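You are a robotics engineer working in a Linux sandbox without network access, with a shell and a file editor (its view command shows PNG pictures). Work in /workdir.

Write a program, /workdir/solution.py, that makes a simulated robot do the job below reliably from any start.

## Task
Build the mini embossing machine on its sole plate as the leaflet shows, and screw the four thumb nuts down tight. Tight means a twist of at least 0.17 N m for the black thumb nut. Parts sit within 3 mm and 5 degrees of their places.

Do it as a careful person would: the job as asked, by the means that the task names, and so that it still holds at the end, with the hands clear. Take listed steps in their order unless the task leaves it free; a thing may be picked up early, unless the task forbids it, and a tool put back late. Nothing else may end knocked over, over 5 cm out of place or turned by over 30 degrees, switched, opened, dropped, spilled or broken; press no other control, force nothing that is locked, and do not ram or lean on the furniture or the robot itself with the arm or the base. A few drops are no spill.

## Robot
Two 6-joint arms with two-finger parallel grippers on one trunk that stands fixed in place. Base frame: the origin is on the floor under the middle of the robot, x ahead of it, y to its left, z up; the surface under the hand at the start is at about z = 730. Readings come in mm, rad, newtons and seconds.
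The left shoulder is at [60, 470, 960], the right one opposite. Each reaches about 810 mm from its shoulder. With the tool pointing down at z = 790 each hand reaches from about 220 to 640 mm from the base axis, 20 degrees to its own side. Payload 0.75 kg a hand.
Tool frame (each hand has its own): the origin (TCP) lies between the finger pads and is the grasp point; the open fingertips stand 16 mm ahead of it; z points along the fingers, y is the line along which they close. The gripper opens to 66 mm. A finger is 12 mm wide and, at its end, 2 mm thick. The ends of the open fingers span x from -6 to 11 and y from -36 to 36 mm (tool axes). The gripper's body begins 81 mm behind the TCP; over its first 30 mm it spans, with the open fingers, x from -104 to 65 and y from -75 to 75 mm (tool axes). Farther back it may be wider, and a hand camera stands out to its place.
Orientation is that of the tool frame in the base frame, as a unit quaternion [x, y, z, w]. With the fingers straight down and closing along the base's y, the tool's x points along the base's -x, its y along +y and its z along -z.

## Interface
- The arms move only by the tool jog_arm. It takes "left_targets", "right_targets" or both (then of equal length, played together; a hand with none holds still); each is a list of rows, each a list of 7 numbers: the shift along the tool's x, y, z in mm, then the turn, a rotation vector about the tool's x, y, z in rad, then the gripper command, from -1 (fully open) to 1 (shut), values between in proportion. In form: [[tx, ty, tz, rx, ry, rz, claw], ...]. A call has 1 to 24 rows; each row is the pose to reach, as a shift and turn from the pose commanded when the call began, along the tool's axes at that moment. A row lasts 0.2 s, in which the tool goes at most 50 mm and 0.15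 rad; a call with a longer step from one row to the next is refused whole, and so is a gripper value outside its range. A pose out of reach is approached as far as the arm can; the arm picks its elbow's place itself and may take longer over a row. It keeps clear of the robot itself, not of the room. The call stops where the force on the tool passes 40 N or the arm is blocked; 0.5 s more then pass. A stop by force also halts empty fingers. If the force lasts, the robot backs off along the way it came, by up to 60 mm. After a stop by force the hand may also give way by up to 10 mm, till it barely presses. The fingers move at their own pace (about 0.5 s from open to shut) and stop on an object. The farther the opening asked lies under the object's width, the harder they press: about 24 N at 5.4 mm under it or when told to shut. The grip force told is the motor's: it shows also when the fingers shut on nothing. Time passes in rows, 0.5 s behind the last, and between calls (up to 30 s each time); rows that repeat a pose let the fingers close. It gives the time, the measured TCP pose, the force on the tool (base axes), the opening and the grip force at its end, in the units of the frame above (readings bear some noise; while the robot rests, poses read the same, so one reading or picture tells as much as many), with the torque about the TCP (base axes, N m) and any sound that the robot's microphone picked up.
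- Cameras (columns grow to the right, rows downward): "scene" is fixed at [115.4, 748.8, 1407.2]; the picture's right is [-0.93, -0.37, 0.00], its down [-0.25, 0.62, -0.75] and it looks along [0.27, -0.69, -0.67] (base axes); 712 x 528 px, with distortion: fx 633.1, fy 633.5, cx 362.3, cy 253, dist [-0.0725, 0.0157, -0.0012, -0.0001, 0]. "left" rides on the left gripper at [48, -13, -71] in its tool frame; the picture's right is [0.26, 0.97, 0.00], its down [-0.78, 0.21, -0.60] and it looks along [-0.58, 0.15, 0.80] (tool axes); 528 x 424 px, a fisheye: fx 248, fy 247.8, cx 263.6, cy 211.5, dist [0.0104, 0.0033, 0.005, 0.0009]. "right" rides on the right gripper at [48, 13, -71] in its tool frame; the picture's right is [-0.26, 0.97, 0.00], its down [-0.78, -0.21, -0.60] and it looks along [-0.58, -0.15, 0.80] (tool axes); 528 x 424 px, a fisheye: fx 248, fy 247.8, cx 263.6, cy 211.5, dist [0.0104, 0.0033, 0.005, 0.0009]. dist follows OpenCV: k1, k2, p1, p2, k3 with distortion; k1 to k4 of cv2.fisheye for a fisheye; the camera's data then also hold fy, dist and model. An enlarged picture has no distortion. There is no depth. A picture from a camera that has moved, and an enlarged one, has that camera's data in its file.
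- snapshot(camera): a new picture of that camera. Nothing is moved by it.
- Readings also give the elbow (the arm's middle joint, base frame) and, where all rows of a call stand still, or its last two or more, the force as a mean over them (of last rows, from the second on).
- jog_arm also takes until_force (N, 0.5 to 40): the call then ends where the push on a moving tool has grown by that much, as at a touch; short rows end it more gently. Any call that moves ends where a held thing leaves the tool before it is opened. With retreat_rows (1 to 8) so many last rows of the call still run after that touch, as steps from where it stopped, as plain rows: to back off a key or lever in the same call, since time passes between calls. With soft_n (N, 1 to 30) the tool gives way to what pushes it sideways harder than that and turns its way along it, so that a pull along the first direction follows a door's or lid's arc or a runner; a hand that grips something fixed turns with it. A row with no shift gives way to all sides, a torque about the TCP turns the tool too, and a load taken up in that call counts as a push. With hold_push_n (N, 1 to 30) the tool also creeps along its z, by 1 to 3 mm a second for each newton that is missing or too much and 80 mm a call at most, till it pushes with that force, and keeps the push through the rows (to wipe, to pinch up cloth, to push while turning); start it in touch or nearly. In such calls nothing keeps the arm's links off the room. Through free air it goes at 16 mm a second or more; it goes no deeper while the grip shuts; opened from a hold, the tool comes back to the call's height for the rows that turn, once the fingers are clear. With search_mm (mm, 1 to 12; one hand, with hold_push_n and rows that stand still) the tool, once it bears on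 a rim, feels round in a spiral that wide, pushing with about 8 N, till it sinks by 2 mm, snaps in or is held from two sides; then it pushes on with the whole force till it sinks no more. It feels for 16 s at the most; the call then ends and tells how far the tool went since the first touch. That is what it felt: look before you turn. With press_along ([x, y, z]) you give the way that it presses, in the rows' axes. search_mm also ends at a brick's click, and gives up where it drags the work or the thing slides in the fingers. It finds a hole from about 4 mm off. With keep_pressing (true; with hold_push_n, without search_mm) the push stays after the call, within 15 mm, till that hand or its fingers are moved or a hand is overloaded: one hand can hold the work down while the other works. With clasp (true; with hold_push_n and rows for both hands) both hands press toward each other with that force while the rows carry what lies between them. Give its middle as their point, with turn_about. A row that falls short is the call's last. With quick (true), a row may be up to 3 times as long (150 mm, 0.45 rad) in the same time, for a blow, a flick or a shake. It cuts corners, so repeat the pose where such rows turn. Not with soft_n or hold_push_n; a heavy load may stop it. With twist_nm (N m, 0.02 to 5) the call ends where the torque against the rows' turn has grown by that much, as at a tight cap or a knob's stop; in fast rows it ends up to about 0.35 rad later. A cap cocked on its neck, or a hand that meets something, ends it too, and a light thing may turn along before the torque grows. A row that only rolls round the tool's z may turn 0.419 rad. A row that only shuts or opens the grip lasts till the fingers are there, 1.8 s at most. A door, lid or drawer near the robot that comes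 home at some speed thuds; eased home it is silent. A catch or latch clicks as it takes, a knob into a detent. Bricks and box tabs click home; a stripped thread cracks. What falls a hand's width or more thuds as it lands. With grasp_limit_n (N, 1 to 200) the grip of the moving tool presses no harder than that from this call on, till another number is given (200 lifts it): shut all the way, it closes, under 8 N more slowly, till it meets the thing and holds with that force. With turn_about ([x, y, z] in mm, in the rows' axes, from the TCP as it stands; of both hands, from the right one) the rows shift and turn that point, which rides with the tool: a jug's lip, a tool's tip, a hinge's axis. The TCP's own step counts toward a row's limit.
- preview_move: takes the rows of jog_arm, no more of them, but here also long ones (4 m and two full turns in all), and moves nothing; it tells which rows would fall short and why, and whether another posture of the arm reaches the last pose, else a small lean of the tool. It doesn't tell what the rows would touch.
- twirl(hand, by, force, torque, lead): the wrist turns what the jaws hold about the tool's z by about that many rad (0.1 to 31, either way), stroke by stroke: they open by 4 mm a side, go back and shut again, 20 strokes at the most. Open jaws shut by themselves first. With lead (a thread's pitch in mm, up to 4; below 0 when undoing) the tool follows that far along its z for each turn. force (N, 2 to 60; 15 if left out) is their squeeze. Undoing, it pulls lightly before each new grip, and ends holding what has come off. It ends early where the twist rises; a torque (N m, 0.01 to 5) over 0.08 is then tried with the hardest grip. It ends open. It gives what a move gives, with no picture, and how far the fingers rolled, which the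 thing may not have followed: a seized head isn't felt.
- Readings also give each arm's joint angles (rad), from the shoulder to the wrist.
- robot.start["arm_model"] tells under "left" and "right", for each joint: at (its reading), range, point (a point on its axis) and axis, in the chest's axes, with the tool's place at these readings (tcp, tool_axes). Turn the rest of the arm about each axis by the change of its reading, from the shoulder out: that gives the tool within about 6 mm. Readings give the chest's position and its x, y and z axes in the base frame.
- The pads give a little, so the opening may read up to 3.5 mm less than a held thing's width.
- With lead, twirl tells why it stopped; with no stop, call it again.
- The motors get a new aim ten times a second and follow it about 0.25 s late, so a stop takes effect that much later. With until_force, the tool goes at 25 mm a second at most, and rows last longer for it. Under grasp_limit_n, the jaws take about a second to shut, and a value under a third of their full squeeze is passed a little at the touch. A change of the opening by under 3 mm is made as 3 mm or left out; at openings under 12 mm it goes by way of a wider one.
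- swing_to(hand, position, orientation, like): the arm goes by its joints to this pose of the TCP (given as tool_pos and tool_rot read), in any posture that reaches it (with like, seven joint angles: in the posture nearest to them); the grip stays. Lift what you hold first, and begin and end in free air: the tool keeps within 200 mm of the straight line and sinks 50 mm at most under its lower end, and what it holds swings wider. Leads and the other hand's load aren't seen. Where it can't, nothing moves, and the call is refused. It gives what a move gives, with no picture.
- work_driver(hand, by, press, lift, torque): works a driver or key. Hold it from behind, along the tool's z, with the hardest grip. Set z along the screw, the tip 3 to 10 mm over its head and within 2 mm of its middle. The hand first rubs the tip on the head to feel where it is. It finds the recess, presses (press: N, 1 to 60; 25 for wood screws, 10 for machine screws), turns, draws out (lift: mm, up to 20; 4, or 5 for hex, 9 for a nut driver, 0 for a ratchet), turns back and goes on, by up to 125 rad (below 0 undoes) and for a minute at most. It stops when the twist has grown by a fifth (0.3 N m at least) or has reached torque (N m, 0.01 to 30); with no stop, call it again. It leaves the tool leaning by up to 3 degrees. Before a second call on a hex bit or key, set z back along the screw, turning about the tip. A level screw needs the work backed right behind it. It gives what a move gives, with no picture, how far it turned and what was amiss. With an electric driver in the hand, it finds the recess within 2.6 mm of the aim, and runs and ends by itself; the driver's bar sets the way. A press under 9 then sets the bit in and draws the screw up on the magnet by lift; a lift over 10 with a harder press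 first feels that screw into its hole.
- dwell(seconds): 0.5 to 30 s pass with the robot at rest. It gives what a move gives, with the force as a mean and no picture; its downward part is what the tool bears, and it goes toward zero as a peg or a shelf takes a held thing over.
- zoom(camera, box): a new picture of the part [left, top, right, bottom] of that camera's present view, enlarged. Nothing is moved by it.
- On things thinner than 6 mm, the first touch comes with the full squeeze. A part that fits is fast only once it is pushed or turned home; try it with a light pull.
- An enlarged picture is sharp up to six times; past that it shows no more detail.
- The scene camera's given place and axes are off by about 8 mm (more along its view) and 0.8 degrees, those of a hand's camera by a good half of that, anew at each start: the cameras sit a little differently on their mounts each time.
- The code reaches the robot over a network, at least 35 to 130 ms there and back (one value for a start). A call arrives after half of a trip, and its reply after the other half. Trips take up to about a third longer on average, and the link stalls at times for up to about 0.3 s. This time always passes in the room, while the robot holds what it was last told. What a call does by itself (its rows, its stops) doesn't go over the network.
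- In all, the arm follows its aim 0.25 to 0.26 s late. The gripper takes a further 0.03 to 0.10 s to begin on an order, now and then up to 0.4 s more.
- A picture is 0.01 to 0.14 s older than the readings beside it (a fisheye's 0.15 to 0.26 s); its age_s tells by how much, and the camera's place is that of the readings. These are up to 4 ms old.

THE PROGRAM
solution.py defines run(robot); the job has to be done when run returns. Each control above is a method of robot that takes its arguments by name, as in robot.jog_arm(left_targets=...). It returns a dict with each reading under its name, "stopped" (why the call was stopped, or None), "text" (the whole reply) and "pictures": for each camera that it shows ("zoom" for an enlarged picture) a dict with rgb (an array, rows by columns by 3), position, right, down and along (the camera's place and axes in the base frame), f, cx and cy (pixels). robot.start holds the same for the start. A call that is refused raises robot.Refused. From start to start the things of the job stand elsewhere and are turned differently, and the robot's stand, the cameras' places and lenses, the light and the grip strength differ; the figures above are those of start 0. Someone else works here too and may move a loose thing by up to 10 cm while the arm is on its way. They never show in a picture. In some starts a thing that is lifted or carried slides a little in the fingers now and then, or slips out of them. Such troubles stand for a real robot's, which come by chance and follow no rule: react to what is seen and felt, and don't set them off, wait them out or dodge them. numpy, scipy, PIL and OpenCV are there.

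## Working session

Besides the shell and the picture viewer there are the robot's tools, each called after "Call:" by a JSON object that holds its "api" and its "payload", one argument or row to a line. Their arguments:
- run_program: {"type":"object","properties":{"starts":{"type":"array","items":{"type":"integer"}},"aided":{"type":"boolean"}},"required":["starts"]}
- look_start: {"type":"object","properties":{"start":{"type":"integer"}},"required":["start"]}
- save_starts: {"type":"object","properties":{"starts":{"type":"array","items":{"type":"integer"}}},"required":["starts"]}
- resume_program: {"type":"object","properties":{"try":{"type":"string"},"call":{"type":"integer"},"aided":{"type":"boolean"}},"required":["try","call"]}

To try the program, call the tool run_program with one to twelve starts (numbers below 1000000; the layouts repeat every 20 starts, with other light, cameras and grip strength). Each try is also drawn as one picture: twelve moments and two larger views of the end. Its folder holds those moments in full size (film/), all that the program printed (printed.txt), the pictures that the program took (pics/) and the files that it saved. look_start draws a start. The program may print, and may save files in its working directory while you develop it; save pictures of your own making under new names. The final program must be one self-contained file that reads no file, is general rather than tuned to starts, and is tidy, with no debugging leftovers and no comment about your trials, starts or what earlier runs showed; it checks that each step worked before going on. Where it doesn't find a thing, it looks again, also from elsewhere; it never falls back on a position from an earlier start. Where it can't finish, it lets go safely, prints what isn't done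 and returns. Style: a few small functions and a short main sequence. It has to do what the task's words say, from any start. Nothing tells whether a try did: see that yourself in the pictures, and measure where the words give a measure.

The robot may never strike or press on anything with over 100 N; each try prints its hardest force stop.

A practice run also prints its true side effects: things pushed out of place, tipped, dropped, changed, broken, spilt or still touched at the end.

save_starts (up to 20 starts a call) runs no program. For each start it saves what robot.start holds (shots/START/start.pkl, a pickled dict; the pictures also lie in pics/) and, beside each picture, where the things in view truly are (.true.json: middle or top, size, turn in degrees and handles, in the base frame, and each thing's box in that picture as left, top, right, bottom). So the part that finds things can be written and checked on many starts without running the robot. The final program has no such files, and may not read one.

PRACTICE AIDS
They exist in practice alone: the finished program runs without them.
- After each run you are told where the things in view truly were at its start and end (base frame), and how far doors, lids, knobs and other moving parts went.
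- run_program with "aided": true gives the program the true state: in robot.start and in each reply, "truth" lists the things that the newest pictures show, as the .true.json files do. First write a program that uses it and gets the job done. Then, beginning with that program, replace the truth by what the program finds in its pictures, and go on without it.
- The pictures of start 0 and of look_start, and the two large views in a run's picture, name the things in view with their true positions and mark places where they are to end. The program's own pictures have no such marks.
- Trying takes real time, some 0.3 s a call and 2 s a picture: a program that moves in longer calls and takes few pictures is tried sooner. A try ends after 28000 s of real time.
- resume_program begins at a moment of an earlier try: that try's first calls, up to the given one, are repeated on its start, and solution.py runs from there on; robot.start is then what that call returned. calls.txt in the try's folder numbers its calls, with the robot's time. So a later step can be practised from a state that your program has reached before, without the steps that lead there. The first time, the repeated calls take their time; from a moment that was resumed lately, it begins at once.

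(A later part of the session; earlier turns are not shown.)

Call:
{"api": "run_program", "payload": {
  "starts": [63,66,68,69,72,73,77,79],
  "aided": true
}}

```text
start 63: the program ran to its end; ended at 2380 s after 1443 calls; force stops 11, the hardest at 46 N; side effects: none; picture: runs/027_start63/film.png
truly, at the start (base frame, mm): teal bearing block middle [298.0, -103.0, 757.0], turned 12.0 degrees; teal bearing block middle [493.0, -188.0, 757.0], turned 78.0 degrees; cream bearing block middle [558.0, 74.0, 768.0], turned 106.0 degrees; cream bearing block middle [337.0, 239.0, 768.0], turned -99.0 degrees; orange bearing block middle [467.0, 273.0, 759.0], turned 160.0 degrees; orange bearing block middle [380.0, 145.0, 759.0], turned -90.0 degrees; plain steel roller middle [556.0, -295.0, 769.0], turned -90.0 degrees; roller with crank middle [485.0, -311.0, 780.0], turned -90.0 degrees; cream feed bed middle [465.0, 143.0, 762.0], turned -174.0 degrees; cream feed bed middle [389.0, 375.0, 745.0], turned 22.0 degrees; teal machine hood middle [365.0, -220.0, 768.0], turned -90.0 degrees; black thumb nut middle [378.0, -444.0, 740.0], turned 76.0 degrees; black thumb nut middle [382.0, -398.0, 757.0], turned -151.0 degrees; black thumb nut middle [327.0, -479.0, 740.0], turned -42.0 degrees; black thumb nut middle [347.0, -350.0, 757.0], turned -153.0 degrees; sole plate middle [465.0, -45.0, 802.0], turned -90.0 degrees
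truly, at the end (base frame, mm): teal bearing block middle [465.0, 2.0, 767.0], turned -90.0 degrees; teal bearing block middle [464.0, -91.0, 767.0], turned 90.0 degrees; cream bearing block middle [464.0, -91.0, 798.0], turned -90.0 degrees; cream bearing block middle [465.0, 2.0, 798.0], turned 90.0 degrees; orange bearing block middle [465.0, 2.0, 831.0], turned -90.0 degrees; orange bearing block middle [464.0, -90.0, 831.0], turned 90.0 degrees; plain steel roller middle [465.0, -43.0, 776.0], turned -90.0 degrees; roller with crank middle [465.0, -59.0, 802.0], turned -90.0 degrees; cream feed bed middle [506.0, -44.0, 772.0], turned -90.0 degrees; cream feed bed middle [424.0, -45.0, 772.0], turned 89.0 degrees; teal machine hood middle [464.0, -44.0, 855.0], turned 90.0 degrees; black thumb nut middle [493.0, 1.0, 859.0], turned 17.0 degrees; black thumb nut middle [437.0, -91.0, 859.0], turned -99.0 degrees; black thumb nut middle [493.0, -91.0, 859.0], turned -171.0 degrees; black thumb nut middle [437.0, 1.0, 859.0], turned -143.0 degrees; yellow t-shirt middle [635.0, 466.0, 758.0], its own corners (two of the hem, then the upper outer ends) [[698.0, 448.0, 732.0], [669.0, 535.0, 732.0], [639.0, 562.0, 731.0], [679.0, 384.0, 731.0]], the middle of its top edge [535.0, 487.0, 732.0], 21% lying open
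sim 2380
real 4339 cpu 122

start 66: the program ran to its end; ended at 918 s after 718 calls; force stops 0; side effects: none; picture: runs/027_start66/film.png
truly, at the start (base frame, mm): teal bearing block middle [344.0, 58.0, 757.0], turned -54.0 degrees; teal bearing block middle [624.0, -298.0, 740.0], turned 167.0 degrees; cream bearing block middle [591.0, 134.0, 768.0], turned -11.0 degrees; cream bearing block middle [332.0, 234.0, 768.0], turned 106.0 degrees; orange bearing block middle [452.0, 254.0, 759.0], turned 178.0 degrees; orange bearing block middle [380.0, 195.0, 759.0], turned -90.0 degrees; plain steel roller middle [556.0, -245.0, 769.0], turned -90.0 degrees; roller with crank middle [485.0, -261.0, 780.0], turned -90.0 degrees; cream feed bed middle [467.0, 405.0, 749.0], turned -165.0 degrees; cream feed bed middle [328.0, 393.0, 757.0], turned 110.0 degrees; teal machine hood middle [365.0, -170.0, 768.0], turned -90.0 degrees; black thumb nut middle [322.0, -396.0, 740.0], turned -170.0 degrees; black thumb nut middle [539.0, -357.0, 757.0], turned -170.0 degrees; black thumb nut middle [401.0, -412.0, 740.0], turned -91.0 degrees; black thumb nut middle [344.0, -293.0, 757.0], turned 135.0 degrees; sole plate middle [465.0, 5.0, 802.0], turned -90.0 degrees
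truly, at the end (base frame, mm): teal bearing block middle [465.0, 54.0, 767.0], turned 90.0 degrees; teal bearing block middle [466.0, -39.0, 767.0], turned 90.0 degrees; cream bearing block middle [466.0, -39.0, 798.0], turned 90.0 degrees; cream bearing block middle [465.0, 53.0, 798.0], turned -91.0 degrees; orange bearing block middle [452.0, 255.0, 759.0], turned 178.0 degrees; orange bearing block middle [380.0, 196.0, 759.0], turned -90.0 degrees; plain steel roller middle [465.0, 8.0, 777.0], turned 90.0 degrees; roller with crank middle [485.0, -260.0, 780.0], turned -90.0 degrees; cream feed bed middle [424.0, 7.0, 772.0], turned 89.0 degrees; cream feed bed middle [506.0, 7.0, 772.0], turned -90.0 degrees; teal machine hood middle [365.0, -169.0, 768.0], turned -90.0 degrees; black thumb nut middle [539.0, -356.0, 757.0], turned -170.0 degrees; black thumb nut middle [401.0, -412.0, 740.0], turned -91.0 degrees; black thumb nut middle [344.0, -292.0, 757.0], turned 135.0 degrees; yellow t-shirt middle [635.0, 516.0, 758.0], its own corners (two of the hem, then the upper outer ends) [[698.0, 498.0, 732.0], [669.0, 585.0, 732.0], [639.0, 612.0, 731.0], [679.0, 434.0, 731.0]], the middle of its top edge [535.0, 537.0, 732.0], 21% lying open; sole plate middle [465.0, 7.0, 802.0], turned -90.0 degrees
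Stopped: the cream bearing block could not be built in. Not built in: hood, orange bearing block, thumb nut, roller with crank, cream bearing block.
sim 918
real 1039 cpu 160

start 68: the program ran to its end; ended at 2360 s after 1537 calls; force stops 0; side effects: none; picture: runs/027_start68/film.png
truly, at the start (base frame, mm): teal bearing block middle [269.0, 23.0, 757.0], turned -9.0 degrees; teal bearing block middle [477.0, -209.0, 757.0], turned 83.0 degrees; cream bearing block middle [523.0, -9.0, 768.0], turned -21.0 degrees; cream bearing block middle [323.0, 124.0, 768.0], turned 85.0 degrees; orange bearing block middle [485.0, 95.0, 759.0], turned -90.0 degrees; orange bearing block middle [533.0, 233.0, 759.0], turned 162.0 degrees; plain steel roller middle [506.0, -345.0, 769.0], turned -90.0 degrees; roller with crank middle [435.0, -361.0, 780.0], turned -90.0 degrees; cream feed bed middle [454.0, 210.0, 762.0], turned -70.0 degrees; cream feed bed middle [338.0, 304.0, 754.0], turned 109.0 degrees; teal machine hood middle [315.0, -270.0, 768.0], turned -90.0 degrees; black thumb nut middle [388.0, -308.0, 757.0], turned 111.0 degrees; black thumb nut middle [311.0, -423.0, 757.0], turned -87.0 degrees; black thumb nut middle [344.0, -485.0, 740.0], turned -73.0 degrees; black thumb nut middle [400.0, -490.0, 740.0], turned 121.0 degrees; sole plate middle [415.0, -95.0, 802.0], turned -90.0 degrees
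truly, at the end (base frame, mm): teal bearing block middle [415.0, -141.0, 767.0], turned -90.0 degrees; teal bearing block middle [416.0, -49.0, 767.0], turned -90.0 degrees; cream bearing block middle [415.0, -142.0, 798.0], turned 90.0 degrees; cream bearing block middle [416.0, -48.0, 798.0], turned -90.0 degrees; orange bearing block middle [415.0, -141.0, 831.0], turned 90.0 degrees; orange bearing block middle [416.0, -49.0, 831.0], turned 89.0 degrees; roller with crank middle [415.0, -112.0, 802.0], turned -91.0 degrees; cream feed bed middle [456.0, -95.0, 772.0], turned -91.0 degrees; cream feed bed middle [375.0, -95.0, 772.0], turned 90.0 degrees; teal machine hood middle [416.0, -94.0, 855.0], turned 90.0 degrees; black thumb nut middle [443.0, -49.0, 859.0], turned 114.0 degrees; black thumb nut middle [443.0, -141.0, 859.0], turned -61.0 degrees; black thumb nut middle [387.0, -49.0, 859.0], turned -163.0 degrees; black thumb nut middle [387.0, -141.0, 859.0], turned 93.0 degrees; yellow t-shirt middle [585.0, 416.0, 758.0], its own corners (two of the hem, then the upper outer ends) [[648.0, 398.0, 732.0], [619.0, 485.0, 732.0], [589.0, 512.0, 731.0], [629.0, 334.0, 731.0]], the middle of its top edge [485.0, 437.0, 732.0], 21% lying open; sole plate middle [415.0, -95.0, 802.0], turned -90.0 degrees
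sim 2360
real 4190 cpu 163

start 69: the program ran to its end; ended at 1868 s after 1065 calls; force stops 1, the hardest at 40 N; side effects: none; picture: runs/027_start69/film.png
truly, at the start (base frame, mm): teal bearing block middle [347.0, 39.0, 757.0], turned 7.0 degrees; teal bearing block middle [585.0, -130.0, 757.0], turned -90.0 degrees; cream bearing block middle [540.0, 115.0, 768.0], turned 41.0 degrees; cream bearing block middle [492.0, 246.0, 768.0], turned -142.0 degrees; orange bearing block middle [467.0, 390.0, 754.0], turned -161.0 degrees; orange bearing block middle [532.0, 346.0, 759.0], turned -79.0 degrees; plain steel roller middle [606.0, -245.0, 769.0], turned -90.0 degrees; roller with crank middle [535.0, -261.0, 780.0], turned -90.0 degrees; cream feed bed middle [641.0, 338.0, 762.0], turned 34.0 degrees; cream feed bed middle [398.0, 330.0, 762.0], turned -31.0 degrees; teal machine hood middle [415.0, -170.0, 768.0], turned -90.0 degrees; black thumb nut middle [477.0, -267.0, 757.0], turned 130.0 degrees; black thumb nut middle [509.0, -385.0, 740.0], turned -131.0 degrees; black thumb nut middle [596.0, -328.0, 757.0], turned 34.0 degrees; black thumb nut middle [458.0, -452.0, 742.0], turned -28.0 degrees; embossing machine board middle [490.0, 5.0, 764.0], turned -90.0 degrees
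truly, at the end (base frame, mm): teal bearing block middle [516.0, 51.0, 767.0], turned 89.0 degrees; teal bearing block middle [514.0, -41.0, 767.0], turned -90.0 degrees; cream bearing block middle [514.0, -40.0, 798.0], turned 90.0 degrees; cream bearing block middle [516.0, 51.0, 798.0], turned -91.0 degrees; orange bearing block middle [516.0, 52.0, 831.0], turned 89.0 degrees; orange bearing block middle [514.0, -40.0, 831.0], turned -90.0 degrees; plain steel roller middle [515.0, 5.0, 776.0], turned 89.0 degrees; roller with crank middle [515.0, -10.0, 802.0], turned -91.0 degrees; cream feed bed middle [474.0, 5.0, 772.0], turned 90.0 degrees; cream feed bed middle [556.0, 5.0, 772.0], turned -90.0 degrees; teal machine hood middle [514.0, 6.0, 855.0], turned -90.0 degrees; black thumb nut middle [487.0, 51.0, 859.0], turned -148.0 degrees; black thumb nut middle [543.0, -41.0, 859.0], turned -176.0 degrees; black thumb nut middle [487.0, -41.0, 859.0], turned 35.0 degrees; black thumb nut middle [543.0, 51.0, 859.0], turned 158.0 degrees; yellow t-shirt middle [685.0, 516.0, 758.0], its own corners (two of the hem, then the upper outer ends) [[748.0, 498.0, 732.0], [719.0, 585.0, 732.0], [689.0, 612.0, 731.0], [729.0, 434.0, 731.0]], the middle of its top edge [585.0, 537.0, 732.0], 21% lying open
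sim 1868
real 3450 cpu 69

start 72: the program ran to its end; ended at 1813 s after 1092 calls; force stops 0; side effects: none; picture: runs/027_start72/film.png
truly, at the start (base frame, mm): teal bearing block middle [335.0, 101.0, 757.0], turned 94.0 degrees; teal bearing block middle [624.0, -361.0, 750.0], turned -57.0 degrees; cream bearing block middle [579.0, 31.0, 768.0], turned -11.0 degrees; cream bearing block middle [481.0, 303.0, 768.0], turned 75.0 degrees; orange bearing block middle [506.0, 191.0, 759.0], turned -34.0 degrees; orange bearing block middle [422.0, 147.0, 759.0], turned 37.0 degrees; plain steel roller middle [556.0, -295.0, 769.0], turned -90.0 degrees; roller with crank middle [485.0, -311.0, 780.0], turned -90.0 degrees; cream feed bed middle [589.0, 245.0, 762.0], turned 153.0 degrees; cream feed bed middle [326.0, 260.0, 762.0], turned -52.0 degrees; teal machine hood middle [365.0, -220.0, 768.0], turned -90.0 degrees; black thumb nut middle [448.0, -456.0, 740.0], turned -144.0 degrees; black thumb nut middle [442.0, -352.0, 757.0], turned 10.0 degrees; black thumb nut middle [313.0, -430.0, 740.0], turned 107.0 degrees; black thumb nut middle [342.0, -361.0, 757.0], turned -23.0 degrees; sole plate middle [465.0, -45.0, 802.0], turned -90.0 degrees
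truly, at the end (base frame, mm): teal bearing block middle [465.0, 2.0, 767.0], turned -90.0 degrees; teal bearing block middle [465.0, -91.0, 767.0], turned -90.0 degrees; cream bearing block middle [465.0, -91.0, 798.0], turned -90.0 degrees; cream bearing block middle [465.0, 1.0, 798.0], turned -90.0 degrees; orange bearing block middle [466.0, 1.0, 831.0], turned -90.0 degrees; orange bearing block middle [465.0, -91.0, 831.0], turned 90.0 degrees; plain steel roller middle [464.0, -44.0, 776.0], turned -90.0 degrees; roller with crank middle [464.0, -61.0, 802.0], turned -90.0 degrees; cream feed bed middle [506.0, -45.0, 772.0], turned -91.0 degrees; cream feed bed middle [424.0, -45.0, 772.0], turned 89.0 degrees; teal machine hood middle [466.0, -44.0, 855.0], turned 90.0 degrees; black thumb nut middle [493.0, -91.0, 859.0], turned 12.0 degrees; black thumb nut middle [437.0, 1.0, 859.0], turned -8.0 degrees; black thumb nut middle [493.0, 1.0, 859.0], turned 52.0 degrees; black thumb nut middle [437.0, -91.0, 859.0], turned 100.0 degrees; yellow t-shirt middle [635.0, 466.0, 758.0], its own corners (two of the hem, then the upper outer ends) [[698.0, 448.0, 732.0], [669.0, 535.0, 732.0], [639.0, 562.0, 731.0], [679.0, 384.0, 731.0]], the middle of its top edge [535.0, 487.0, 732.0], 21% lying open
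sim 1813
real 3051 cpu 89

start 73: the program ran to its end; ended at 1861 s after 1046 calls; force stops 0; side effects: none; picture: runs/027_start73/film.png
truly, at the start (base frame, mm): teal bearing block middle [349.0, 84.0, 757.0], turned 9.0 degrees; teal bearing block middle [624.0, 25.0, 757.0], turned -156.0 degrees; cream bearing block middle [542.0, 129.0, 768.0], turned 167.0 degrees; cream bearing block middle [666.0, 353.0, 763.0], turned -107.0 degrees; orange bearing block middle [611.0, 283.0, 759.0], turned -30.0 degrees; orange bearing block middle [465.0, 229.0, 759.0], turned -128.0 degrees; plain steel roller middle [606.0, -245.0, 769.0], turned -90.0 degrees; roller with crank middle [535.0, -261.0, 780.0], turned -90.0 degrees; cream feed bed middle [489.0, 350.0, 762.0], turned -19.0 degrees; cream feed bed middle [381.0, 395.0, 755.0], turned 78.0 degrees; teal machine hood middle [415.0, -170.0, 768.0], turned -90.0 degrees; black thumb nut middle [473.0, -249.0, 757.0], turned -5.0 degrees; black thumb nut middle [383.0, -392.0, 740.0], turned -34.0 degrees; black thumb nut middle [449.0, -410.0, 740.0], turned -65.0 degrees; black thumb nut middle [487.0, -291.0, 757.0], turned -108.0 degrees; embossing machine board middle [490.0, 5.0, 764.0], turned -90.0 degrees
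truly, at the end (base frame, mm): teal bearing block middle [516.0, 52.0, 767.0], turned -91.0 degrees; teal bearing block middle [514.0, -41.0, 767.0], turned -90.0 degrees; cream bearing block middle [515.0, -41.0, 798.0], turned -90.0 degrees; cream bearing block middle [516.0, 51.0, 798.0], turned -91.0 degrees; orange bearing block middle [516.0, 51.0, 831.0], turned -91.0 degrees; orange bearing block middle [515.0, -41.0, 831.0], turned -91.0 degrees; plain steel roller middle [515.0, 6.0, 776.0], turned 89.0 degrees; roller with crank middle [515.0, -11.0, 802.0], turned -91.0 degrees; cream feed bed middle [556.0, 5.0, 772.0], turned -91.0 degrees; cream feed bed middle [474.0, 6.0, 772.0], turned 90.0 degrees; teal machine hood middle [515.0, 5.0, 855.0], turned -91.0 degrees; black thumb nut middle [487.0, 51.0, 859.0], turned 62.0 degrees; black thumb nut middle [543.0, 51.0, 859.0], turned 152.0 degrees; black thumb nut middle [543.0, -41.0, 859.0], turned 66.0 degrees; black thumb nut middle [487.0, -41.0, 859.0], turned -36.0 degrees; yellow t-shirt middle [685.0, 516.0, 758.0], its own corners (two of the hem, then the upper outer ends) [[748.0, 498.0, 732.0], [719.0, 585.0, 732.0], [689.0, 612.0, 731.0], [729.0, 434.0, 731.0]], the middle of its top edge [585.0, 537.0, 732.0], 21% lying open
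sim 1861
real 3591 cpu 80

start 77: the program ran to its end; ended at 845 s after 682 calls; force stops 1, the hardest at 40 N; side effects: none; picture: runs/027_start77/film.png
truly, at the start (base frame, mm): teal bearing block middle [298.0, 76.0, 757.0], turned -10.0 degrees; teal bearing block middle [504.0, -101.0, 757.0], turned -39.0 degrees; cream bearing block middle [556.0, 114.0, 768.0], turned 14.0 degrees; cream bearing block middle [368.0, 226.0, 768.0], turned 95.0 degrees; orange bearing block middle [529.0, 356.0, 759.0], turned 107.0 degrees; orange bearing block middle [563.0, 188.0, 760.0], turned -102.0 degrees; plain steel roller middle [556.0, -245.0, 769.0], turned -90.0 degrees; roller with crank middle [485.0, -261.0, 780.0], turned -90.0 degrees; cream feed bed middle [486.0, 262.0, 762.0], turned 126.0 degrees; cream feed bed middle [328.0, 362.0, 762.0], turned -119.0 degrees; teal machine hood middle [365.0, -170.0, 768.0], turned -90.0 degrees; black thumb nut middle [384.0, -387.0, 740.0], turned 35.0 degrees; black thumb nut middle [376.0, -267.0, 757.0], turned 150.0 degrees; black thumb nut middle [294.0, -412.0, 740.0], turned 41.0 degrees; sole plate middle [465.0, 5.0, 802.0], turned -90.0 degrees; embossing machine board middle [440.0, 5.0, 764.0], turned -90.0 degrees
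truly, at the end (base frame, mm): teal bearing block middle [465.0, 52.0, 767.0], turned -90.0 degrees; teal bearing block middle [465.0, -41.0, 767.0], turned -90.0 degrees; cream bearing block middle [465.0, -41.0, 798.0], turned 90.0 degrees; cream bearing block middle [466.0, 51.0, 798.0], turned -90.0 degrees; orange bearing block middle [529.0, 356.0, 759.0], turned 107.0 degrees; orange bearing block middle [563.0, 188.0, 760.0], turned -102.0 degrees; plain steel roller middle [465.0, 6.0, 777.0], turned -90.0 degrees; roller with crank middle [485.0, -261.0, 780.0], turned -90.0 degrees; cream feed bed middle [506.0, 5.0, 772.0], turned -91.0 degrees; cream feed bed middle [424.0, 6.0, 772.0], turned 91.0 degrees; teal machine hood middle [365.0, -170.0, 768.0], turned -90.0 degrees; black thumb nut middle [384.0, -387.0, 740.0], turned 35.0 degrees; black thumb nut middle [376.0, -267.0, 757.0], turned 150.0 degrees; black thumb nut middle [493.0, -477.0, 740.0], turned 22.0 degrees; black thumb nut middle [294.0, -412.0, 740.0], turned 41.0 degrees; yellow t-shirt middle [635.0, 516.0, 758.0], its own corners (two of the hem, then the upper outer ends) [[698.0, 498.0, 732.0], [669.0, 585.0, 732.0], [639.0, 612.0, 731.0], [679.0, 434.0, 731.0]], the middle of its top edge [535.0, 537.0, 732.0], 21% lying open
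Stopped: the cream bearing block could not be built in. Not built in: hood, orange bearing block, thumb nut, roller with crank, cream bearing block.
sim 845
real 949 cpu 135

start 79: the program ran to its end; ended at 1774 s after 1027 calls; force stops 0; side effects: none; picture: runs/027_start79/film.png
truly, at the start (base frame, mm): teal bearing block middle [370.0, -18.0, 757.0], turned -171.0 degrees; teal bearing block middle [589.0, -97.0, 757.0], turned 139.0 degrees; cream bearing block middle [585.0, 140.0, 768.0], turned -90.0 degrees; cream bearing block middle [445.0, 283.0, 768.0], turned -41.0 degrees; orange bearing block middle [392.0, 367.0, 759.0], turned 161.0 degrees; orange bearing block middle [516.0, 201.0, 759.0], turned -19.0 degrees; plain steel roller middle [606.0, -245.0, 769.0], turned -90.0 degrees; roller with crank middle [535.0, -261.0, 780.0], turned -90.0 degrees; cream feed bed middle [517.0, 394.0, 757.0], turned 137.0 degrees; cream feed bed middle [672.0, 312.0, 755.0], turned -60.0 degrees; teal machine hood middle [415.0, -170.0, 768.0], turned -90.0 degrees; black thumb nut middle [485.0, -225.0, 757.0], turned -179.0 degrees; black thumb nut middle [513.0, -385.0, 740.0], turned 151.0 degrees; black thumb nut middle [359.0, -303.0, 757.0], turned 12.0 degrees; black thumb nut middle [390.0, -352.0, 757.0], turned -102.0 degrees; sole plate middle [515.0, 5.0, 802.0], turned -90.0 degrees
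truly, at the end (base frame, mm): teal bearing block middle [515.0, 52.0, 767.0], turned -90.0 degrees; teal bearing block middle [515.0, -41.0, 767.0], turned 90.0 degrees; cream bearing block middle [515.0, -41.0, 798.0], turned -90.0 degrees; cream bearing block middle [516.0, 51.0, 798.0], turned 90.0 degrees; orange bearing block middle [516.0, 51.0, 831.0], turned -90.0 degrees; orange bearing block middle [515.0, -41.0, 831.0], turned 90.0 degrees; plain steel roller middle [515.0, 5.0, 776.0], turned 90.0 degrees; roller with crank middle [516.0, -11.0, 802.0], turned -91.0 degrees; cream feed bed middle [474.0, 5.0, 772.0], turned 89.0 degrees; cream feed bed middle [556.0, 5.0, 772.0], turned -92.0 degrees; teal machine hood middle [515.0, 5.0, 855.0], turned -91.0 degrees; black thumb nut middle [487.0, 51.0, 859.0], turned -95.0 degrees; black thumb nut middle [543.0, -41.0, 859.0], turned 118.0 degrees; black thumb nut middle [543.0, 51.0, 859.0], turned 9.0 degrees; yellow t-shirt middle [685.0, 516.0, 758.0], its own corners (two of the hem, then the upper outer ends) [[748.0, 498.0, 732.0], [719.0, 585.0, 732.0], [689.0, 612.0, 731.0], [729.0, 434.0, 731.0]], the middle of its top edge [585.0, 537.0, 732.0], 21% lying open; sole plate middle [515.0, 5.0, 802.0], turned -90.0 degrees
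sim 1774
real 3165 cpu 65
```

```bash
cd /workdir; for s in 66 77; do echo == $s; grep -v '   jog\|checkpoint\|scan' runs/027_start$s/log.txt | awk '/PICK cream/{f=1} f' | cut -c1-190 | head -40; done
```

```text
== 66
[275 t=344] PICK cream bearing block [-135.  231.   17.] share 0.92 tilt 0 ('left', 'lean', 15, 'w', 14.0, 'open', 32.0, 'cost', 1.0, 'seat', 'skew', 0)
[279 t=349]  confirm [ 2.2 -2.1  4.2  0.2 -0.2 -0.3] share 0.87
[289 t=361]  held [ 0.6 -0.1  0.4  0.6 -0.  -0.5] share 0.89
[289 t=361] PUT (array([ 0., 46., 30.]), 'lean', 15, 'seat')
[294 t=370]  held [-0.1  0.   0.2 -0.1  0.1  0.2] share 0.73
[305 t=383]  lower True [ 0.1 -0.2  0.6]
[305 t=383]  insert True [-0.1 -0.2  0.5  0.1  0.2 -0.1]
[310 t=387]  inspect [-0.8  0.3  0.1  0.3  0.1 -0.1] share 0.84
[310 t=387] PICK cream bearing block [125. 129.  21.] share 0.94 tilt 0 ('left', 'lean', 37, 'w', 14.0, 'open', 56.0, 'cost', 4.6, 'seat', 'skew', 18)
[315 t=400]  confirm [ 0.   0.6  0.1 -0.2 -0.2  0.1] share 0.92
[323 t=410]  held [-3.   0.4 -0.4 -0.1 -0.2 -1. ] share 0.83
[323 t=410] PUT (array([  0., -46.,  72.]), 'lean', 38, 'seat')
[328 t=422]  held [ 0.2  0.  -0.8  0.6 -3.3  0.4] share 0.81
[336 t=431]  lower True [ -7.4   1.4 -27.7]
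[336 t=431]  insert True [-7.4 -1.4 27.9  1.2 -2.1  0.6]
[343 t=447]  lower True [-1.7  2.6 -8.2]
[346 t=451] SAY Trying again: the cream bearing block slipped out of the fingers.
[346 t=451] PICK cream bearing block [126. 129.  21.] share 1.00 tilt 180 ('left', 'lean', 30, 'w', 14.0, 'open', 32.0, 'cost', 3.4, 'seat', 'skew', 0)
[351 t=459] SAY Trying again: the cream bearing block is not where it was seen.
[466 t=618] PICK cream bearing block [ 87. 676. -13.] share 0.64 tilt 91 None
[466 t=618] SAY Trying again: no grasp takes the cream bearing block to its seat.
[480 t=625] PICK cream bearing block [ 98. 674. -11.] share 0.70 tilt 94 None
[480 t=625] SAY Trying again: no grasp takes the cream bearing block to its seat.
[486 t=636] PICK cream bearing block [161. 675. -10.] share 0.75 tilt 90 None
[486 t=636] SAY Trying again: no grasp takes the cream bearing block to its seat.
[495 t=642] PICK cream bearing block [153. 675. -10.] share 0.75 tilt 90 None
[495 t=642] SAY Trying again: no grasp takes the cream bearing block to its seat.
[518 t=662] PICK cream bearing block [139. 711. -10.] share 0.73 tilt 90 None
[518 t=662] SAY Trying again: no grasp takes the cream bearing block to its seat.
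[528 t=675] PICK cream bearing block [149. 687. -13.] share 0.69 tilt 90 None
[528 t=675] SAY Trying again: no grasp takes the cream bearing block to its seat.
[536 t=680] PICK cream bearing block [144. 688.  -8.] share 0.74 tilt 91 None
[536 t=680] SAY Trying again: no grasp takes the cream bearing block to its seat.
[549 t=695] PICK cream bearing block [126. 673.  -4.] share 0.76 tilt 92 None
[549 t=695] SAY Trying again: no grasp takes the cream bearing block to its seat.
[549 t=695] PICK cream bearing block [164. 675.  -7.] share 0.72 tilt 96 None
[549 t=695] SAY Trying again: no grasp takes the cream bearing block to its seat.
[672 t=855] PICK cream bearing block [148. 790. -12.] share 0.64 tilt 96 None
[672 t=855] SAY Trying again: no grasp takes the cream bearing block to its seat.
[681 t=867] PICK cream bearing block [ 149. -186.   42.] share 0.72 tilt 91 ('right', 'lean', 31, 'w', 14.0, 'open', 32.0, 'cost', 3.5, 'seat', 'skew', 0)
== 77
[371 t=437] PICK cream bearing block [-95. 221.  21.] share 0.90 tilt 0 ('left', 'lean', 15, 'w', 14.0, 'open', 32.0, 'cost', 1.0, 'seat', 'skew', 0)
[375 t=443]  confirm [-1.9  1.   0.1 -0.1  0.  -0.1] share 0.93
[384 t=453]  held [ 1.2  0.5  0.6 -0.4 -0.1  0. ] share 0.88
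[384 t=453] PUT (array([ 0., 46., 30.]), 'lean', 15, 'seat')
[389 t=461]  held [ 0.1 -0.   0.1  0.  -0.   0.2] share 0.73
[400 t=474]  lower True [0.4 0.5 0.4]
[400 t=474]  insert True [-0.5 -0.4  0.4  0.2  0.2  0.2]
[405 t=478]  inspect [ 0.1 -0.4 -0.  -0.1 -0.  -0.1] share 0.84
[405 t=478] PICK cream bearing block [ 90. 109.  19.] share 0.91 tilt 1 ('left', 'lean', 37, 'w', 14.0, 'open', 32.0, 'cost', 2.8, 'seat', 'skew', 0)
[410 t=489]  confirm [-0.6 -0.5  1.4  0.   0.7  0.2] share 0.74
[417 t=498]  held [0.3 0.7 0.2 0.8 0.3 0.2] share 0.85
[417 t=498] PUT (array([  0., -46.,  72.]), 'lean', 37, 'seat')
[422 t=508]  held [ 0.2  0.1 -0.4 -0.8 -3.  -0.8] share 0.76
[430 t=518]  lower True [-8.2 -1.3 -1.3]
[430 t=518]  insert True [-8.3  1.4  1.4  0.7 -0.5  0.4]
[437 t=534]  lower True [-0.2 -0.4 -0.2]
[440 t=538] SAY Trying again: the cream bearing block slipped out of the fingers.
[440 t=538] PICK cream bearing block [ 91. 109.  21.] share 1.00 tilt 180 ('left', 'lean', 37, 'w', 14.0, 'open', 32.0, 'cost', 3.6, 'seat', 'skew', 0)
[445 t=546] SAY Trying again: the cream bearing block is not where it was seen.
[549 t=692] PICK cream bearing block [  74. -353.   13.] share 0.66 tilt 91 ('right', 'lean', 13, 'w', 42.0, 'open', 60.0, 'cost', 9.4, 'seat', 'skew', 0)
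[553 t=700] SAY Trying again: the cream bearing block is not where it was seen.
[572 t=721] PICK cream bearing block [118. 714.  -7.] share 0.75 tilt 92 None
[572 t=721] SAY Trying again: no grasp takes the cream bearing block to its seat.
[572 t=721] PICK cream bearing block [153. 677.  -2.] share 0.70 tilt 94 None
[572 t=721] SAY Trying again: no grasp takes the cream bearing block to its seat.
[588 t=740] PICK cream bearing block [147. 677. -15.] share 0.76 tilt 89 None
[588 t=740] SAY Trying again: no grasp takes the cream bearing block to its seat.
[604 t=755] PICK cream bearing block [148. 678. -16.] share 0.76 tilt 89 None
[604 t=755] SAY Trying again: no grasp takes the cream bearing block to its seat.
[617 t=768] PICK cream bearing block [178. 679. -12.] share 0.75 tilt 82 None
[617 t=768] SAY Trying again: no grasp takes the cream bearing block to its seat.
[617 t=768] PICK cream bearing block [139. 718.   4.] share 0.70 tilt 94 None
[617 t=768] SAY Trying again: no grasp takes the cream bearing block to its seat.
[617 t=768] PICK cream bearing block [136. 642.  32.] share 0.70 tilt 94 ('left', 'lean', 62, 'w', 42.0, 'open', 60.0, 'cost', 17.1, 'stop', 'skew', 0)
[622 t=784] SAY Trying again: the cream bearing block is not where it was seen.
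[631 t=790] PICK cream bearing block [135. 676.  -7.] share 0.76 tilt 90 None
[631 t=790] SAY Trying again: no grasp takes the cream bearing block to its seat.
[631 t=790] PICK cream bearing block [173. 679. -14.] share 0.73 tilt 82 None
[631 t=790] SAY Trying again: no grasp takes the cream bearing block to its seat.
[643 t=805] PICK cream bearing block [183. 679. -15.] share 0.74 tilt 97 None
```

```bash
cd /workdir && for s in 63 68 69 72 73 79; do echo == $s; grep 'SAY\|SURVEY\|THREAD\|screwed\|PROBE\|STROKE\|insert False' runs/027_start$s/log.txt | cut -c1-200 | sed 's/np.float64//g; s/np.True_/T/; s/np.False_/F/' ; done
```

```text
== 63
[125 t=118] SURVEY 15 []
[219 t=267] SAY Trying again: the feed bed is not where it was seen.
[474 t=638] SAY Trying again: the orange bearing block slipped out of the fingers.
[481 t=649] SAY Trying again: the orange bearing block is not where it was seen.
[485 t=655] SAY Trying again: the orange bearing block is not where it was seen.
[617 t=846]  THREAD True [ 24.4 -38.7 119.9]
[629 t=862] SAY Trying again: the thumb nut does not sit in its place.
[661 t=902]  THREAD True [ 30.   46.1 108.1]
[666 t=907] STROKE right 95 lean 30
[753 t=1169]  screwed (False, (6.333333333333337))
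[758 t=1174] STROKE right 95 lean 30
[773 t=1200]  screwed (True, 0.1111111111111111)
[781 t=1206] STROKE right 95 lean 30
[817 t=1236] PROBE [28. 46.] lean 31 grip 33.1 -0.08/0 0.41/0 0.10/0 0.16/0 0.23/0 0.37/0 0.37/0 0.37/0 0.30/0 0.37/0 0.46/0 0.35/0 0.46/0
[847 t=1276]  THREAD True [ 29.1 -52.4 112.6]
[859 t=1294] SAY Trying again: the thumb nut does not sit in its place.
[925 t=1387]  THREAD False [ 41.9 -56.8 119.8]
[925 t=1387]  insert False [ 10.6 -14.   10.8  -0.3  -1.9  -1. ]
[944 t=1410]  THREAD False [ 42.1 -56.3 119.2]
[944 t=1410]  insert False [  7.1 -16.   10.2  -0.5  -1.8  -0.8]
[963 t=1433]  THREAD False [ 29.3 -39.2 119.9]
[963 t=1433]  insert False [ 3.1  6.2 10.9  0.9 -1.7  0.6]
[982 t=1453]  THREAD False [ 32.7 -45.5 119.5]
[982 t=1453]  insert False [ 4.7  0.5 10.5  1.  -1.4 -0.2]
[1008 t=1477]  THREAD True [ 28.2 -45.3 102.6]
[1013 t=1483] STROKE right 165 lean 15
[1083 t=1706]  screwed (True, (5.902777777777777))
[1085 t=1706] STROKE right 165 lean 15
[1117 t=1727] PROBE [ 28. -46.] lean 15 grip 32.9 0.06/-162 0.24/-162 0.41/-163 0.48/-166 0.54/-169 0.39/-169 0.38/-170 0.27/-170 0.17/-170 0.24/-170 0.46/-170 0.50/-171 0.44/-172
[1167 t=1801]  THREAD True [-26.6 -45.3 105.7]
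[1172 t=1806] STROKE right 205 lean 0
[1235 t=2004]  screwed (True, (5.902777777777779))
[1237 t=2004] STROKE right 205 lean 0
[1272 t=2029] PROBE [-28. -46.] lean 1 grip 33.5 0.11/-81 0.44/-84 0.33/-84 0.31/-85 0.25/-85 0.29/-85 0.45/-86 0.50/-90 0.57/-94 0.51/-95 0.58/-96 0.50/-97 0.00/-99
[1278 t=2036] SAY Trying again: the thumb nut is not where it was seen.
[1339 t=2118]  THREAD True [-27.2  46.5 106.3]
[1344 t=2123] STROKE right 135 lean 30
[1402 t=2343]  screwed (True, (6.0))
[1407 t=2347] STROKE right 135 lean 30
[1439 t=2372] PROBE [-28.  46.] lean 30 grip 33.2 -0.11/-136 0.41/-137 0.34/-137 0.23/-138 0.26/-138 0.28/-138 0.35/-141 0.38/-141 0.35/-142 0.28/-142 0.27/-142 0.35/-142 0.54/-143
== 68
[177 t=229] SURVEY 15 []
[429 t=571] SAY Trying again: the cream bearing block slipped out of the fingers.
[434 t=580] SAY Trying again: the cream bearing block is not where it was seen.
[500 t=674] SAY Trying again: the cream bearing block is not where it was seen.
[622 t=832] SAY Trying again: no grasp takes the cream bearing block to its seat.
[901 t=1202]  THREAD True [ 31.5 -48.3 109.1]
[912 t=1214] SAY Trying again: the thumb nut does not sit in its place.
[961 t=1275]  THREAD True [ 32.6 -47.5 109.2]
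[972 t=1288] SAY Trying again: the thumb nut does not sit in its place.
[999 t=1323]  THREAD True [ 29.3 -47.  107.1]
[1004 t=1327] STROKE right 205 lean 0
[1062 t=1507]  screwed (True, (5.833333333333334))
[1067 t=1512] STROKE right 205 lean 0
[1098 t=1534] PROBE [ 28. -46.] lean 1 grip 33.1 -0.02/-51 0.19/-51 0.19/-51 0.23/-51 0.41/-52 0.48/-55 0.51/-59 0.39/-59 0.33/-60 0.29/-60 0.32/-60 0.41/-60 0.31/-61
[1123 t=1568]  THREAD True [ 30.   45.7 107.2]
[1128 t=1572] STROKE right 205 lean 0
[1185 t=1746]  screwed (True, (5.805555555555556))
[1187 t=1746] STROKE right 205 lean 0
[1222 t=1769] PROBE [28. 46.] lean 0 grip 33.1 0.03/121 0.39/121 0.43/116 0.36/116 0.33/115 0.21/115 0.16/115 0.28/115 0.42/115 0.41/114 0.29/114 0.26/113 0.18/113
[1255 t=1810]  THREAD False [-26.6 -43.9 110.1]
[1255 t=1810]  insert False [ 0.1  2.5  1.1  0.8  0.2 -0.3]
[1276 t=1835]  THREAD True [-26.6 -45.8 108.2]
[1281 t=1839] STROKE right 205 lean 0
[1336 t=2018]  screwed (True, (5.847222222222223))
[1338 t=2018] STROKE right 205 lean 0
[1370 t=2040] PROBE [-28. -46.] lean 0 grip 33.5 0.01/99 0.34/99 0.26/99 0.17/99 0.20/99 0.34/98 0.42/96 0.32/94 0.26/94 0.20/94 0.12/94 0.20/94 0.37/93
[1373 t=2044] SAY Trying again: no grasp takes the thumb nut to its seat.
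[1433 t=2138]  THREAD True [-27.7  46.7 105.7]
[1438 t=2142] STROKE right 205 lean 0
[1497 t=2327]  screwed (True, (5.902777777777779))
[1502 t=2331] STROKE right 205 lean 0
[1533 t=2353] PROBE [-28.  46.] lean 0 grip 33.3 -0.03/-157 0.17/-157 0.20/-157 0.33/-158 0.42/-159 0.37/-160 0.28/-161 0.20/-161 0.18/-161 0.24/-161 0.42/-161 0.45/-162 0.38/-163
== 69
[109 t=114] SURVEY 15 []
[256 t=324] SAY Trying again: the feed bed slipped out of the fingers.
[451 t=585] SAY Trying again: the hood slipped out of the fingers.
[537 t=692]  THREAD True [ 28.1  42.5 107.6]
[542 t=696] STROKE left 100 lean 30
[615 t=936]  screwed (True, (6.2222222222222205))
[620 t=941] STROKE left 100 lean 30
[653 t=967] PROBE [28. 46.] lean 30 grip 30.4 0.07/159 0.40/159 0.34/158 0.23/158 0.17/158 0.24/158 0.28/158 0.28/157 0.28/157 0.24/157 0.21/157 0.31/157 0.40/156
[687 t=1010]  THREAD True [ 28.9 -44.7 108. ]
[692 t=1014] STROKE right 95 lean 30
[782 t=1288]  screwed (True, (7.111111111111113))
[787 t=1293] STROKE right 105 lean 38
[823 t=1323] PROBE [ 28. -46.] lean 37 grip 30.0 0.34/-175 0.31/-174 0.34/-174 0.22/-175 0.30/-175 0.35/-175 0.24/-175 0.20/-175 0.14/-176 0.13/-176 0.31/-176 0.47/-176 0.41/-176
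[849 t=1355]  THREAD True [-26.5 -45.4 107.2]
[854 t=1360] STROKE right 140 lean 30
[902 t=1550]  screwed (True, (5.972222222222223))
[907 t=1554] STROKE right 140 lean 30
[939 t=1579] PROBE [-28. -46.] lean 30 grip 30.2 -0.15/38 0.40/38 0.29/37 0.25/37 0.26/37 0.29/37 0.30/36 0.22/36 0.21/36 0.16/36 0.16/36 0.24/35 0.50/35
[971 t=1618]  THREAD True [-26.   47.  107.9]
[976 t=1623] STROKE left 140 lean 22
[1023 t=1829]  screwed (True, (5.958333333333335))
[1028 t=1834] STROKE left 140 lean 22
[1061 t=1861] PROBE [-28.  46.] lean 22 grip 29.7 0.09/-137 0.24/-137 0.22/-137 0.20/-137 0.29/-138 0.34/-142 0.41/-145 0.22/-147 0.26/-147 0.16/-148 0.17/-148 0.21/-148 0.34/-148
== 72
[174 t=189] SURVEY 15 []
[593 t=802]  THREAD True [ 29.1 -46.3 107.4]
[598 t=807] STROKE right 205 lean 0
[665 t=993]  screwed (True, (5.750000000000001))
[667 t=993] STROKE right 205 lean 0
[698 t=1013] PROBE [ 28. -46.] lean 0 grip 32.7 0.01/28 0.41/25 0.41/20 0.44/16 0.42/15 0.31/15 0.20/15 0.20/14 0.26/14 0.45/14 0.44/13 0.41/12 0.27/12
[726 t=1050]  THREAD True [ 28.5  46.7 107.8]
[731 t=1054] STROKE left 105 lean 30
[799 t=1270]  screwed (True, (6.291666666666668))
[804 t=1274] STROKE left 105 lean 30
[837 t=1299] PROBE [28. 46.] lean 30 grip 32.8 0.21/59 0.54/56 0.47/54 0.39/53 0.29/53 0.20/53 0.18/53 0.35/53 0.45/52 0.35/52 0.35/51 0.32/51 0.34/51
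[867 t=1339]  THREAD True [-28.1 -45.2 107.2]
[872 t=1344] STROKE right 205 lean 0
[926 t=1515]  screwed (True, (5.750000000000001))
[931 t=1519] STROKE right 205 lean 0
[962 t=1542] PROBE [-28. -46.] lean 0 grip 33.2 0.15/117 0.36/114 0.46/109 0.46/105 0.42/103 0.31/103 0.33/102 0.20/102 0.24/102 0.49/102 0.54/101 0.52/100 0.31/100
[992 t=1579]  THREAD True [-26.4  47.6 108.9]
[997 t=1584] STROKE left 145 lean 22
[1049 t=1774]  screwed (True, (5.847222222222221))
[1054 t=1779] STROKE left 150 lean 30
[1088 t=1806] PROBE [-28.  46.] lean 30 grip 32.1 0.15/7 0.37/6 0.28/6 0.22/6 0.31/3 0.34/0 0.31/-3 0.45/-7 0.39/-7 0.36/-7 0.36/-8 0.32/-8 0.38/-8
== 73
[111 t=111] SURVEY 15 ['orange 0.92 d6 tilt 0/0']
[409 t=548] SAY Trying again: the orange bearing block is not where it was seen.
[543 t=729]  THREAD True [ 29.2 -45.1 108.1]
[548 t=734] STROKE right 100 lean 38
[613 t=959]  screwed (True, (5.944444444444443))
[618 t=964] STROKE right 105 lean 38
[650 t=987] PROBE [ 28. -46.] lean 37 grip 30.9 0.21/69 0.32/68 0.26/68 0.32/68 0.46/68 0.20/67 0.24/67 0.26/67 0.24/67 0.24/66 0.44/66 0.46/66 0.42/65
[701 t=1056]  THREAD True [ 28.1  45.4 107.4]
[706 t=1060] STROKE left 100 lean 30
[764 t=1278]  screwed (True, (5.8888888888888875))
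[769 t=1283] STROKE left 100 lean 30
[799 t=1304] PROBE [28. 46.] lean 30 grip 30.6 0.11/158 0.51/156 0.34/154 0.39/154 0.25/154 0.23/154 0.38/153 0.42/153 0.42/152 0.35/152 0.28/152 0.25/152 0.32/152
[826 t=1339]  THREAD True [-26.2 -45.3 108. ]
[831 t=1344] STROKE right 140 lean 38
[873 t=1538]  screwed (True, (6.000000000000001))
[878 t=1543] STROKE right 140 lean 38
[890 t=1568]  screwed (True, (0.25))
[898 t=1574] STROKE right 140 lean 38
[931 t=1600] PROBE [-28. -46.] lean 38 grip 30.6 0.01/-30 0.49/-31 0.44/-34 0.34/-34 0.21/-34 0.23/-34 0.21/-34 0.25/-35 0.46/-35 0.34/-35 0.39/-36 0.34/-36 0.36/-36
[955 t=1630]  THREAD True [-27.3  46.8 107.9]
[960 t=1635] STROKE left 140 lean 22
[1005 t=1826]  screwed (True, (5.972222222222223))
[1010 t=1830] STROKE left 145 lean 22
[1042 t=1855] PROBE [-28.  46.] lean 22 grip 31.5 -0.10/68 0.42/67 0.34/67 0.23/67 0.22/67 0.30/66 0.39/64 0.36/64 0.32/63 0.28/63 0.21/63 0.26/63 0.48/62
== 79
[145 t=172] SURVEY 15 ['plain  0.79 d18 tilt 0/9']
[205 t=265] SAY Trying again: no grasp takes the plain roller to its seat.
[420 t=560] SAY Trying again: the orange bearing block is not where it was seen.
[508 t=670]  THREAD True [ 29.7 -45.2 107.8]
[513 t=675] STROKE right 95 lean 30
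[581 t=886]  screwed (True, (5.916666666666669))
[586 t=891] STROKE right 95 lean 30
[620 t=919] PROBE [ 28. -46.] lean 30 grip 32.8 -0.07/121 0.40/121 0.32/121 0.19/121 0.18/121 0.26/120 0.40/120 0.38/119 0.35/118 0.19/118 0.22/118 0.31/118 0.53/117
[655 t=961]  THREAD True [ 28.8  46.9 108.2]
[660 t=966] STROKE left 100 lean 30
[733 t=1194]  screwed (True, (5.944444444444443))
[738 t=1199] STROKE left 100 lean 30
[772 t=1226] PROBE [28. 46.] lean 30 grip 33.1 0.03/19 0.32/19 0.18/19 0.28/18 0.29/18 0.42/14 0.51/11 0.31/10 0.21/10 0.23/9 0.21/9 0.37/9 0.46/9
[798 t=1260]  THREAD True [-27.1 -45.6 107.3]
[803 t=1264] STROKE right 130 lean 22
[860 t=1457]  screwed (True, (5.888888888888887))
[865 t=1461] STROKE right 140 lean 30
[899 t=1488] PROBE [-28. -46.] lean 30 grip 32.7 0.30/151 0.47/150 0.44/147 0.30/147 0.26/147 0.17/147 0.06/147 0.30/146 0.44/146 0.38/146 0.36/145 0.31/145 0.24/145
[929 t=1524]  THREAD True [-26.6  46.6 108.5]
[934 t=1529] STROKE left 140 lean 22
[982 t=1732]  screwed (True, (5.9444444444444455))
[987 t=1737] STROKE left 140 lean 22
[1023 t=1766] PROBE [-28.  46.] lean 22 grip 32.8 0.17/-85 0.42/-89 0.39/-93 0.29/-94 0.27/-94 0.13/-94 0.13/-94 0.24/-94 0.40/-94 0.31/-95 0.25/-95 0.24/-95 0.26/-95
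```

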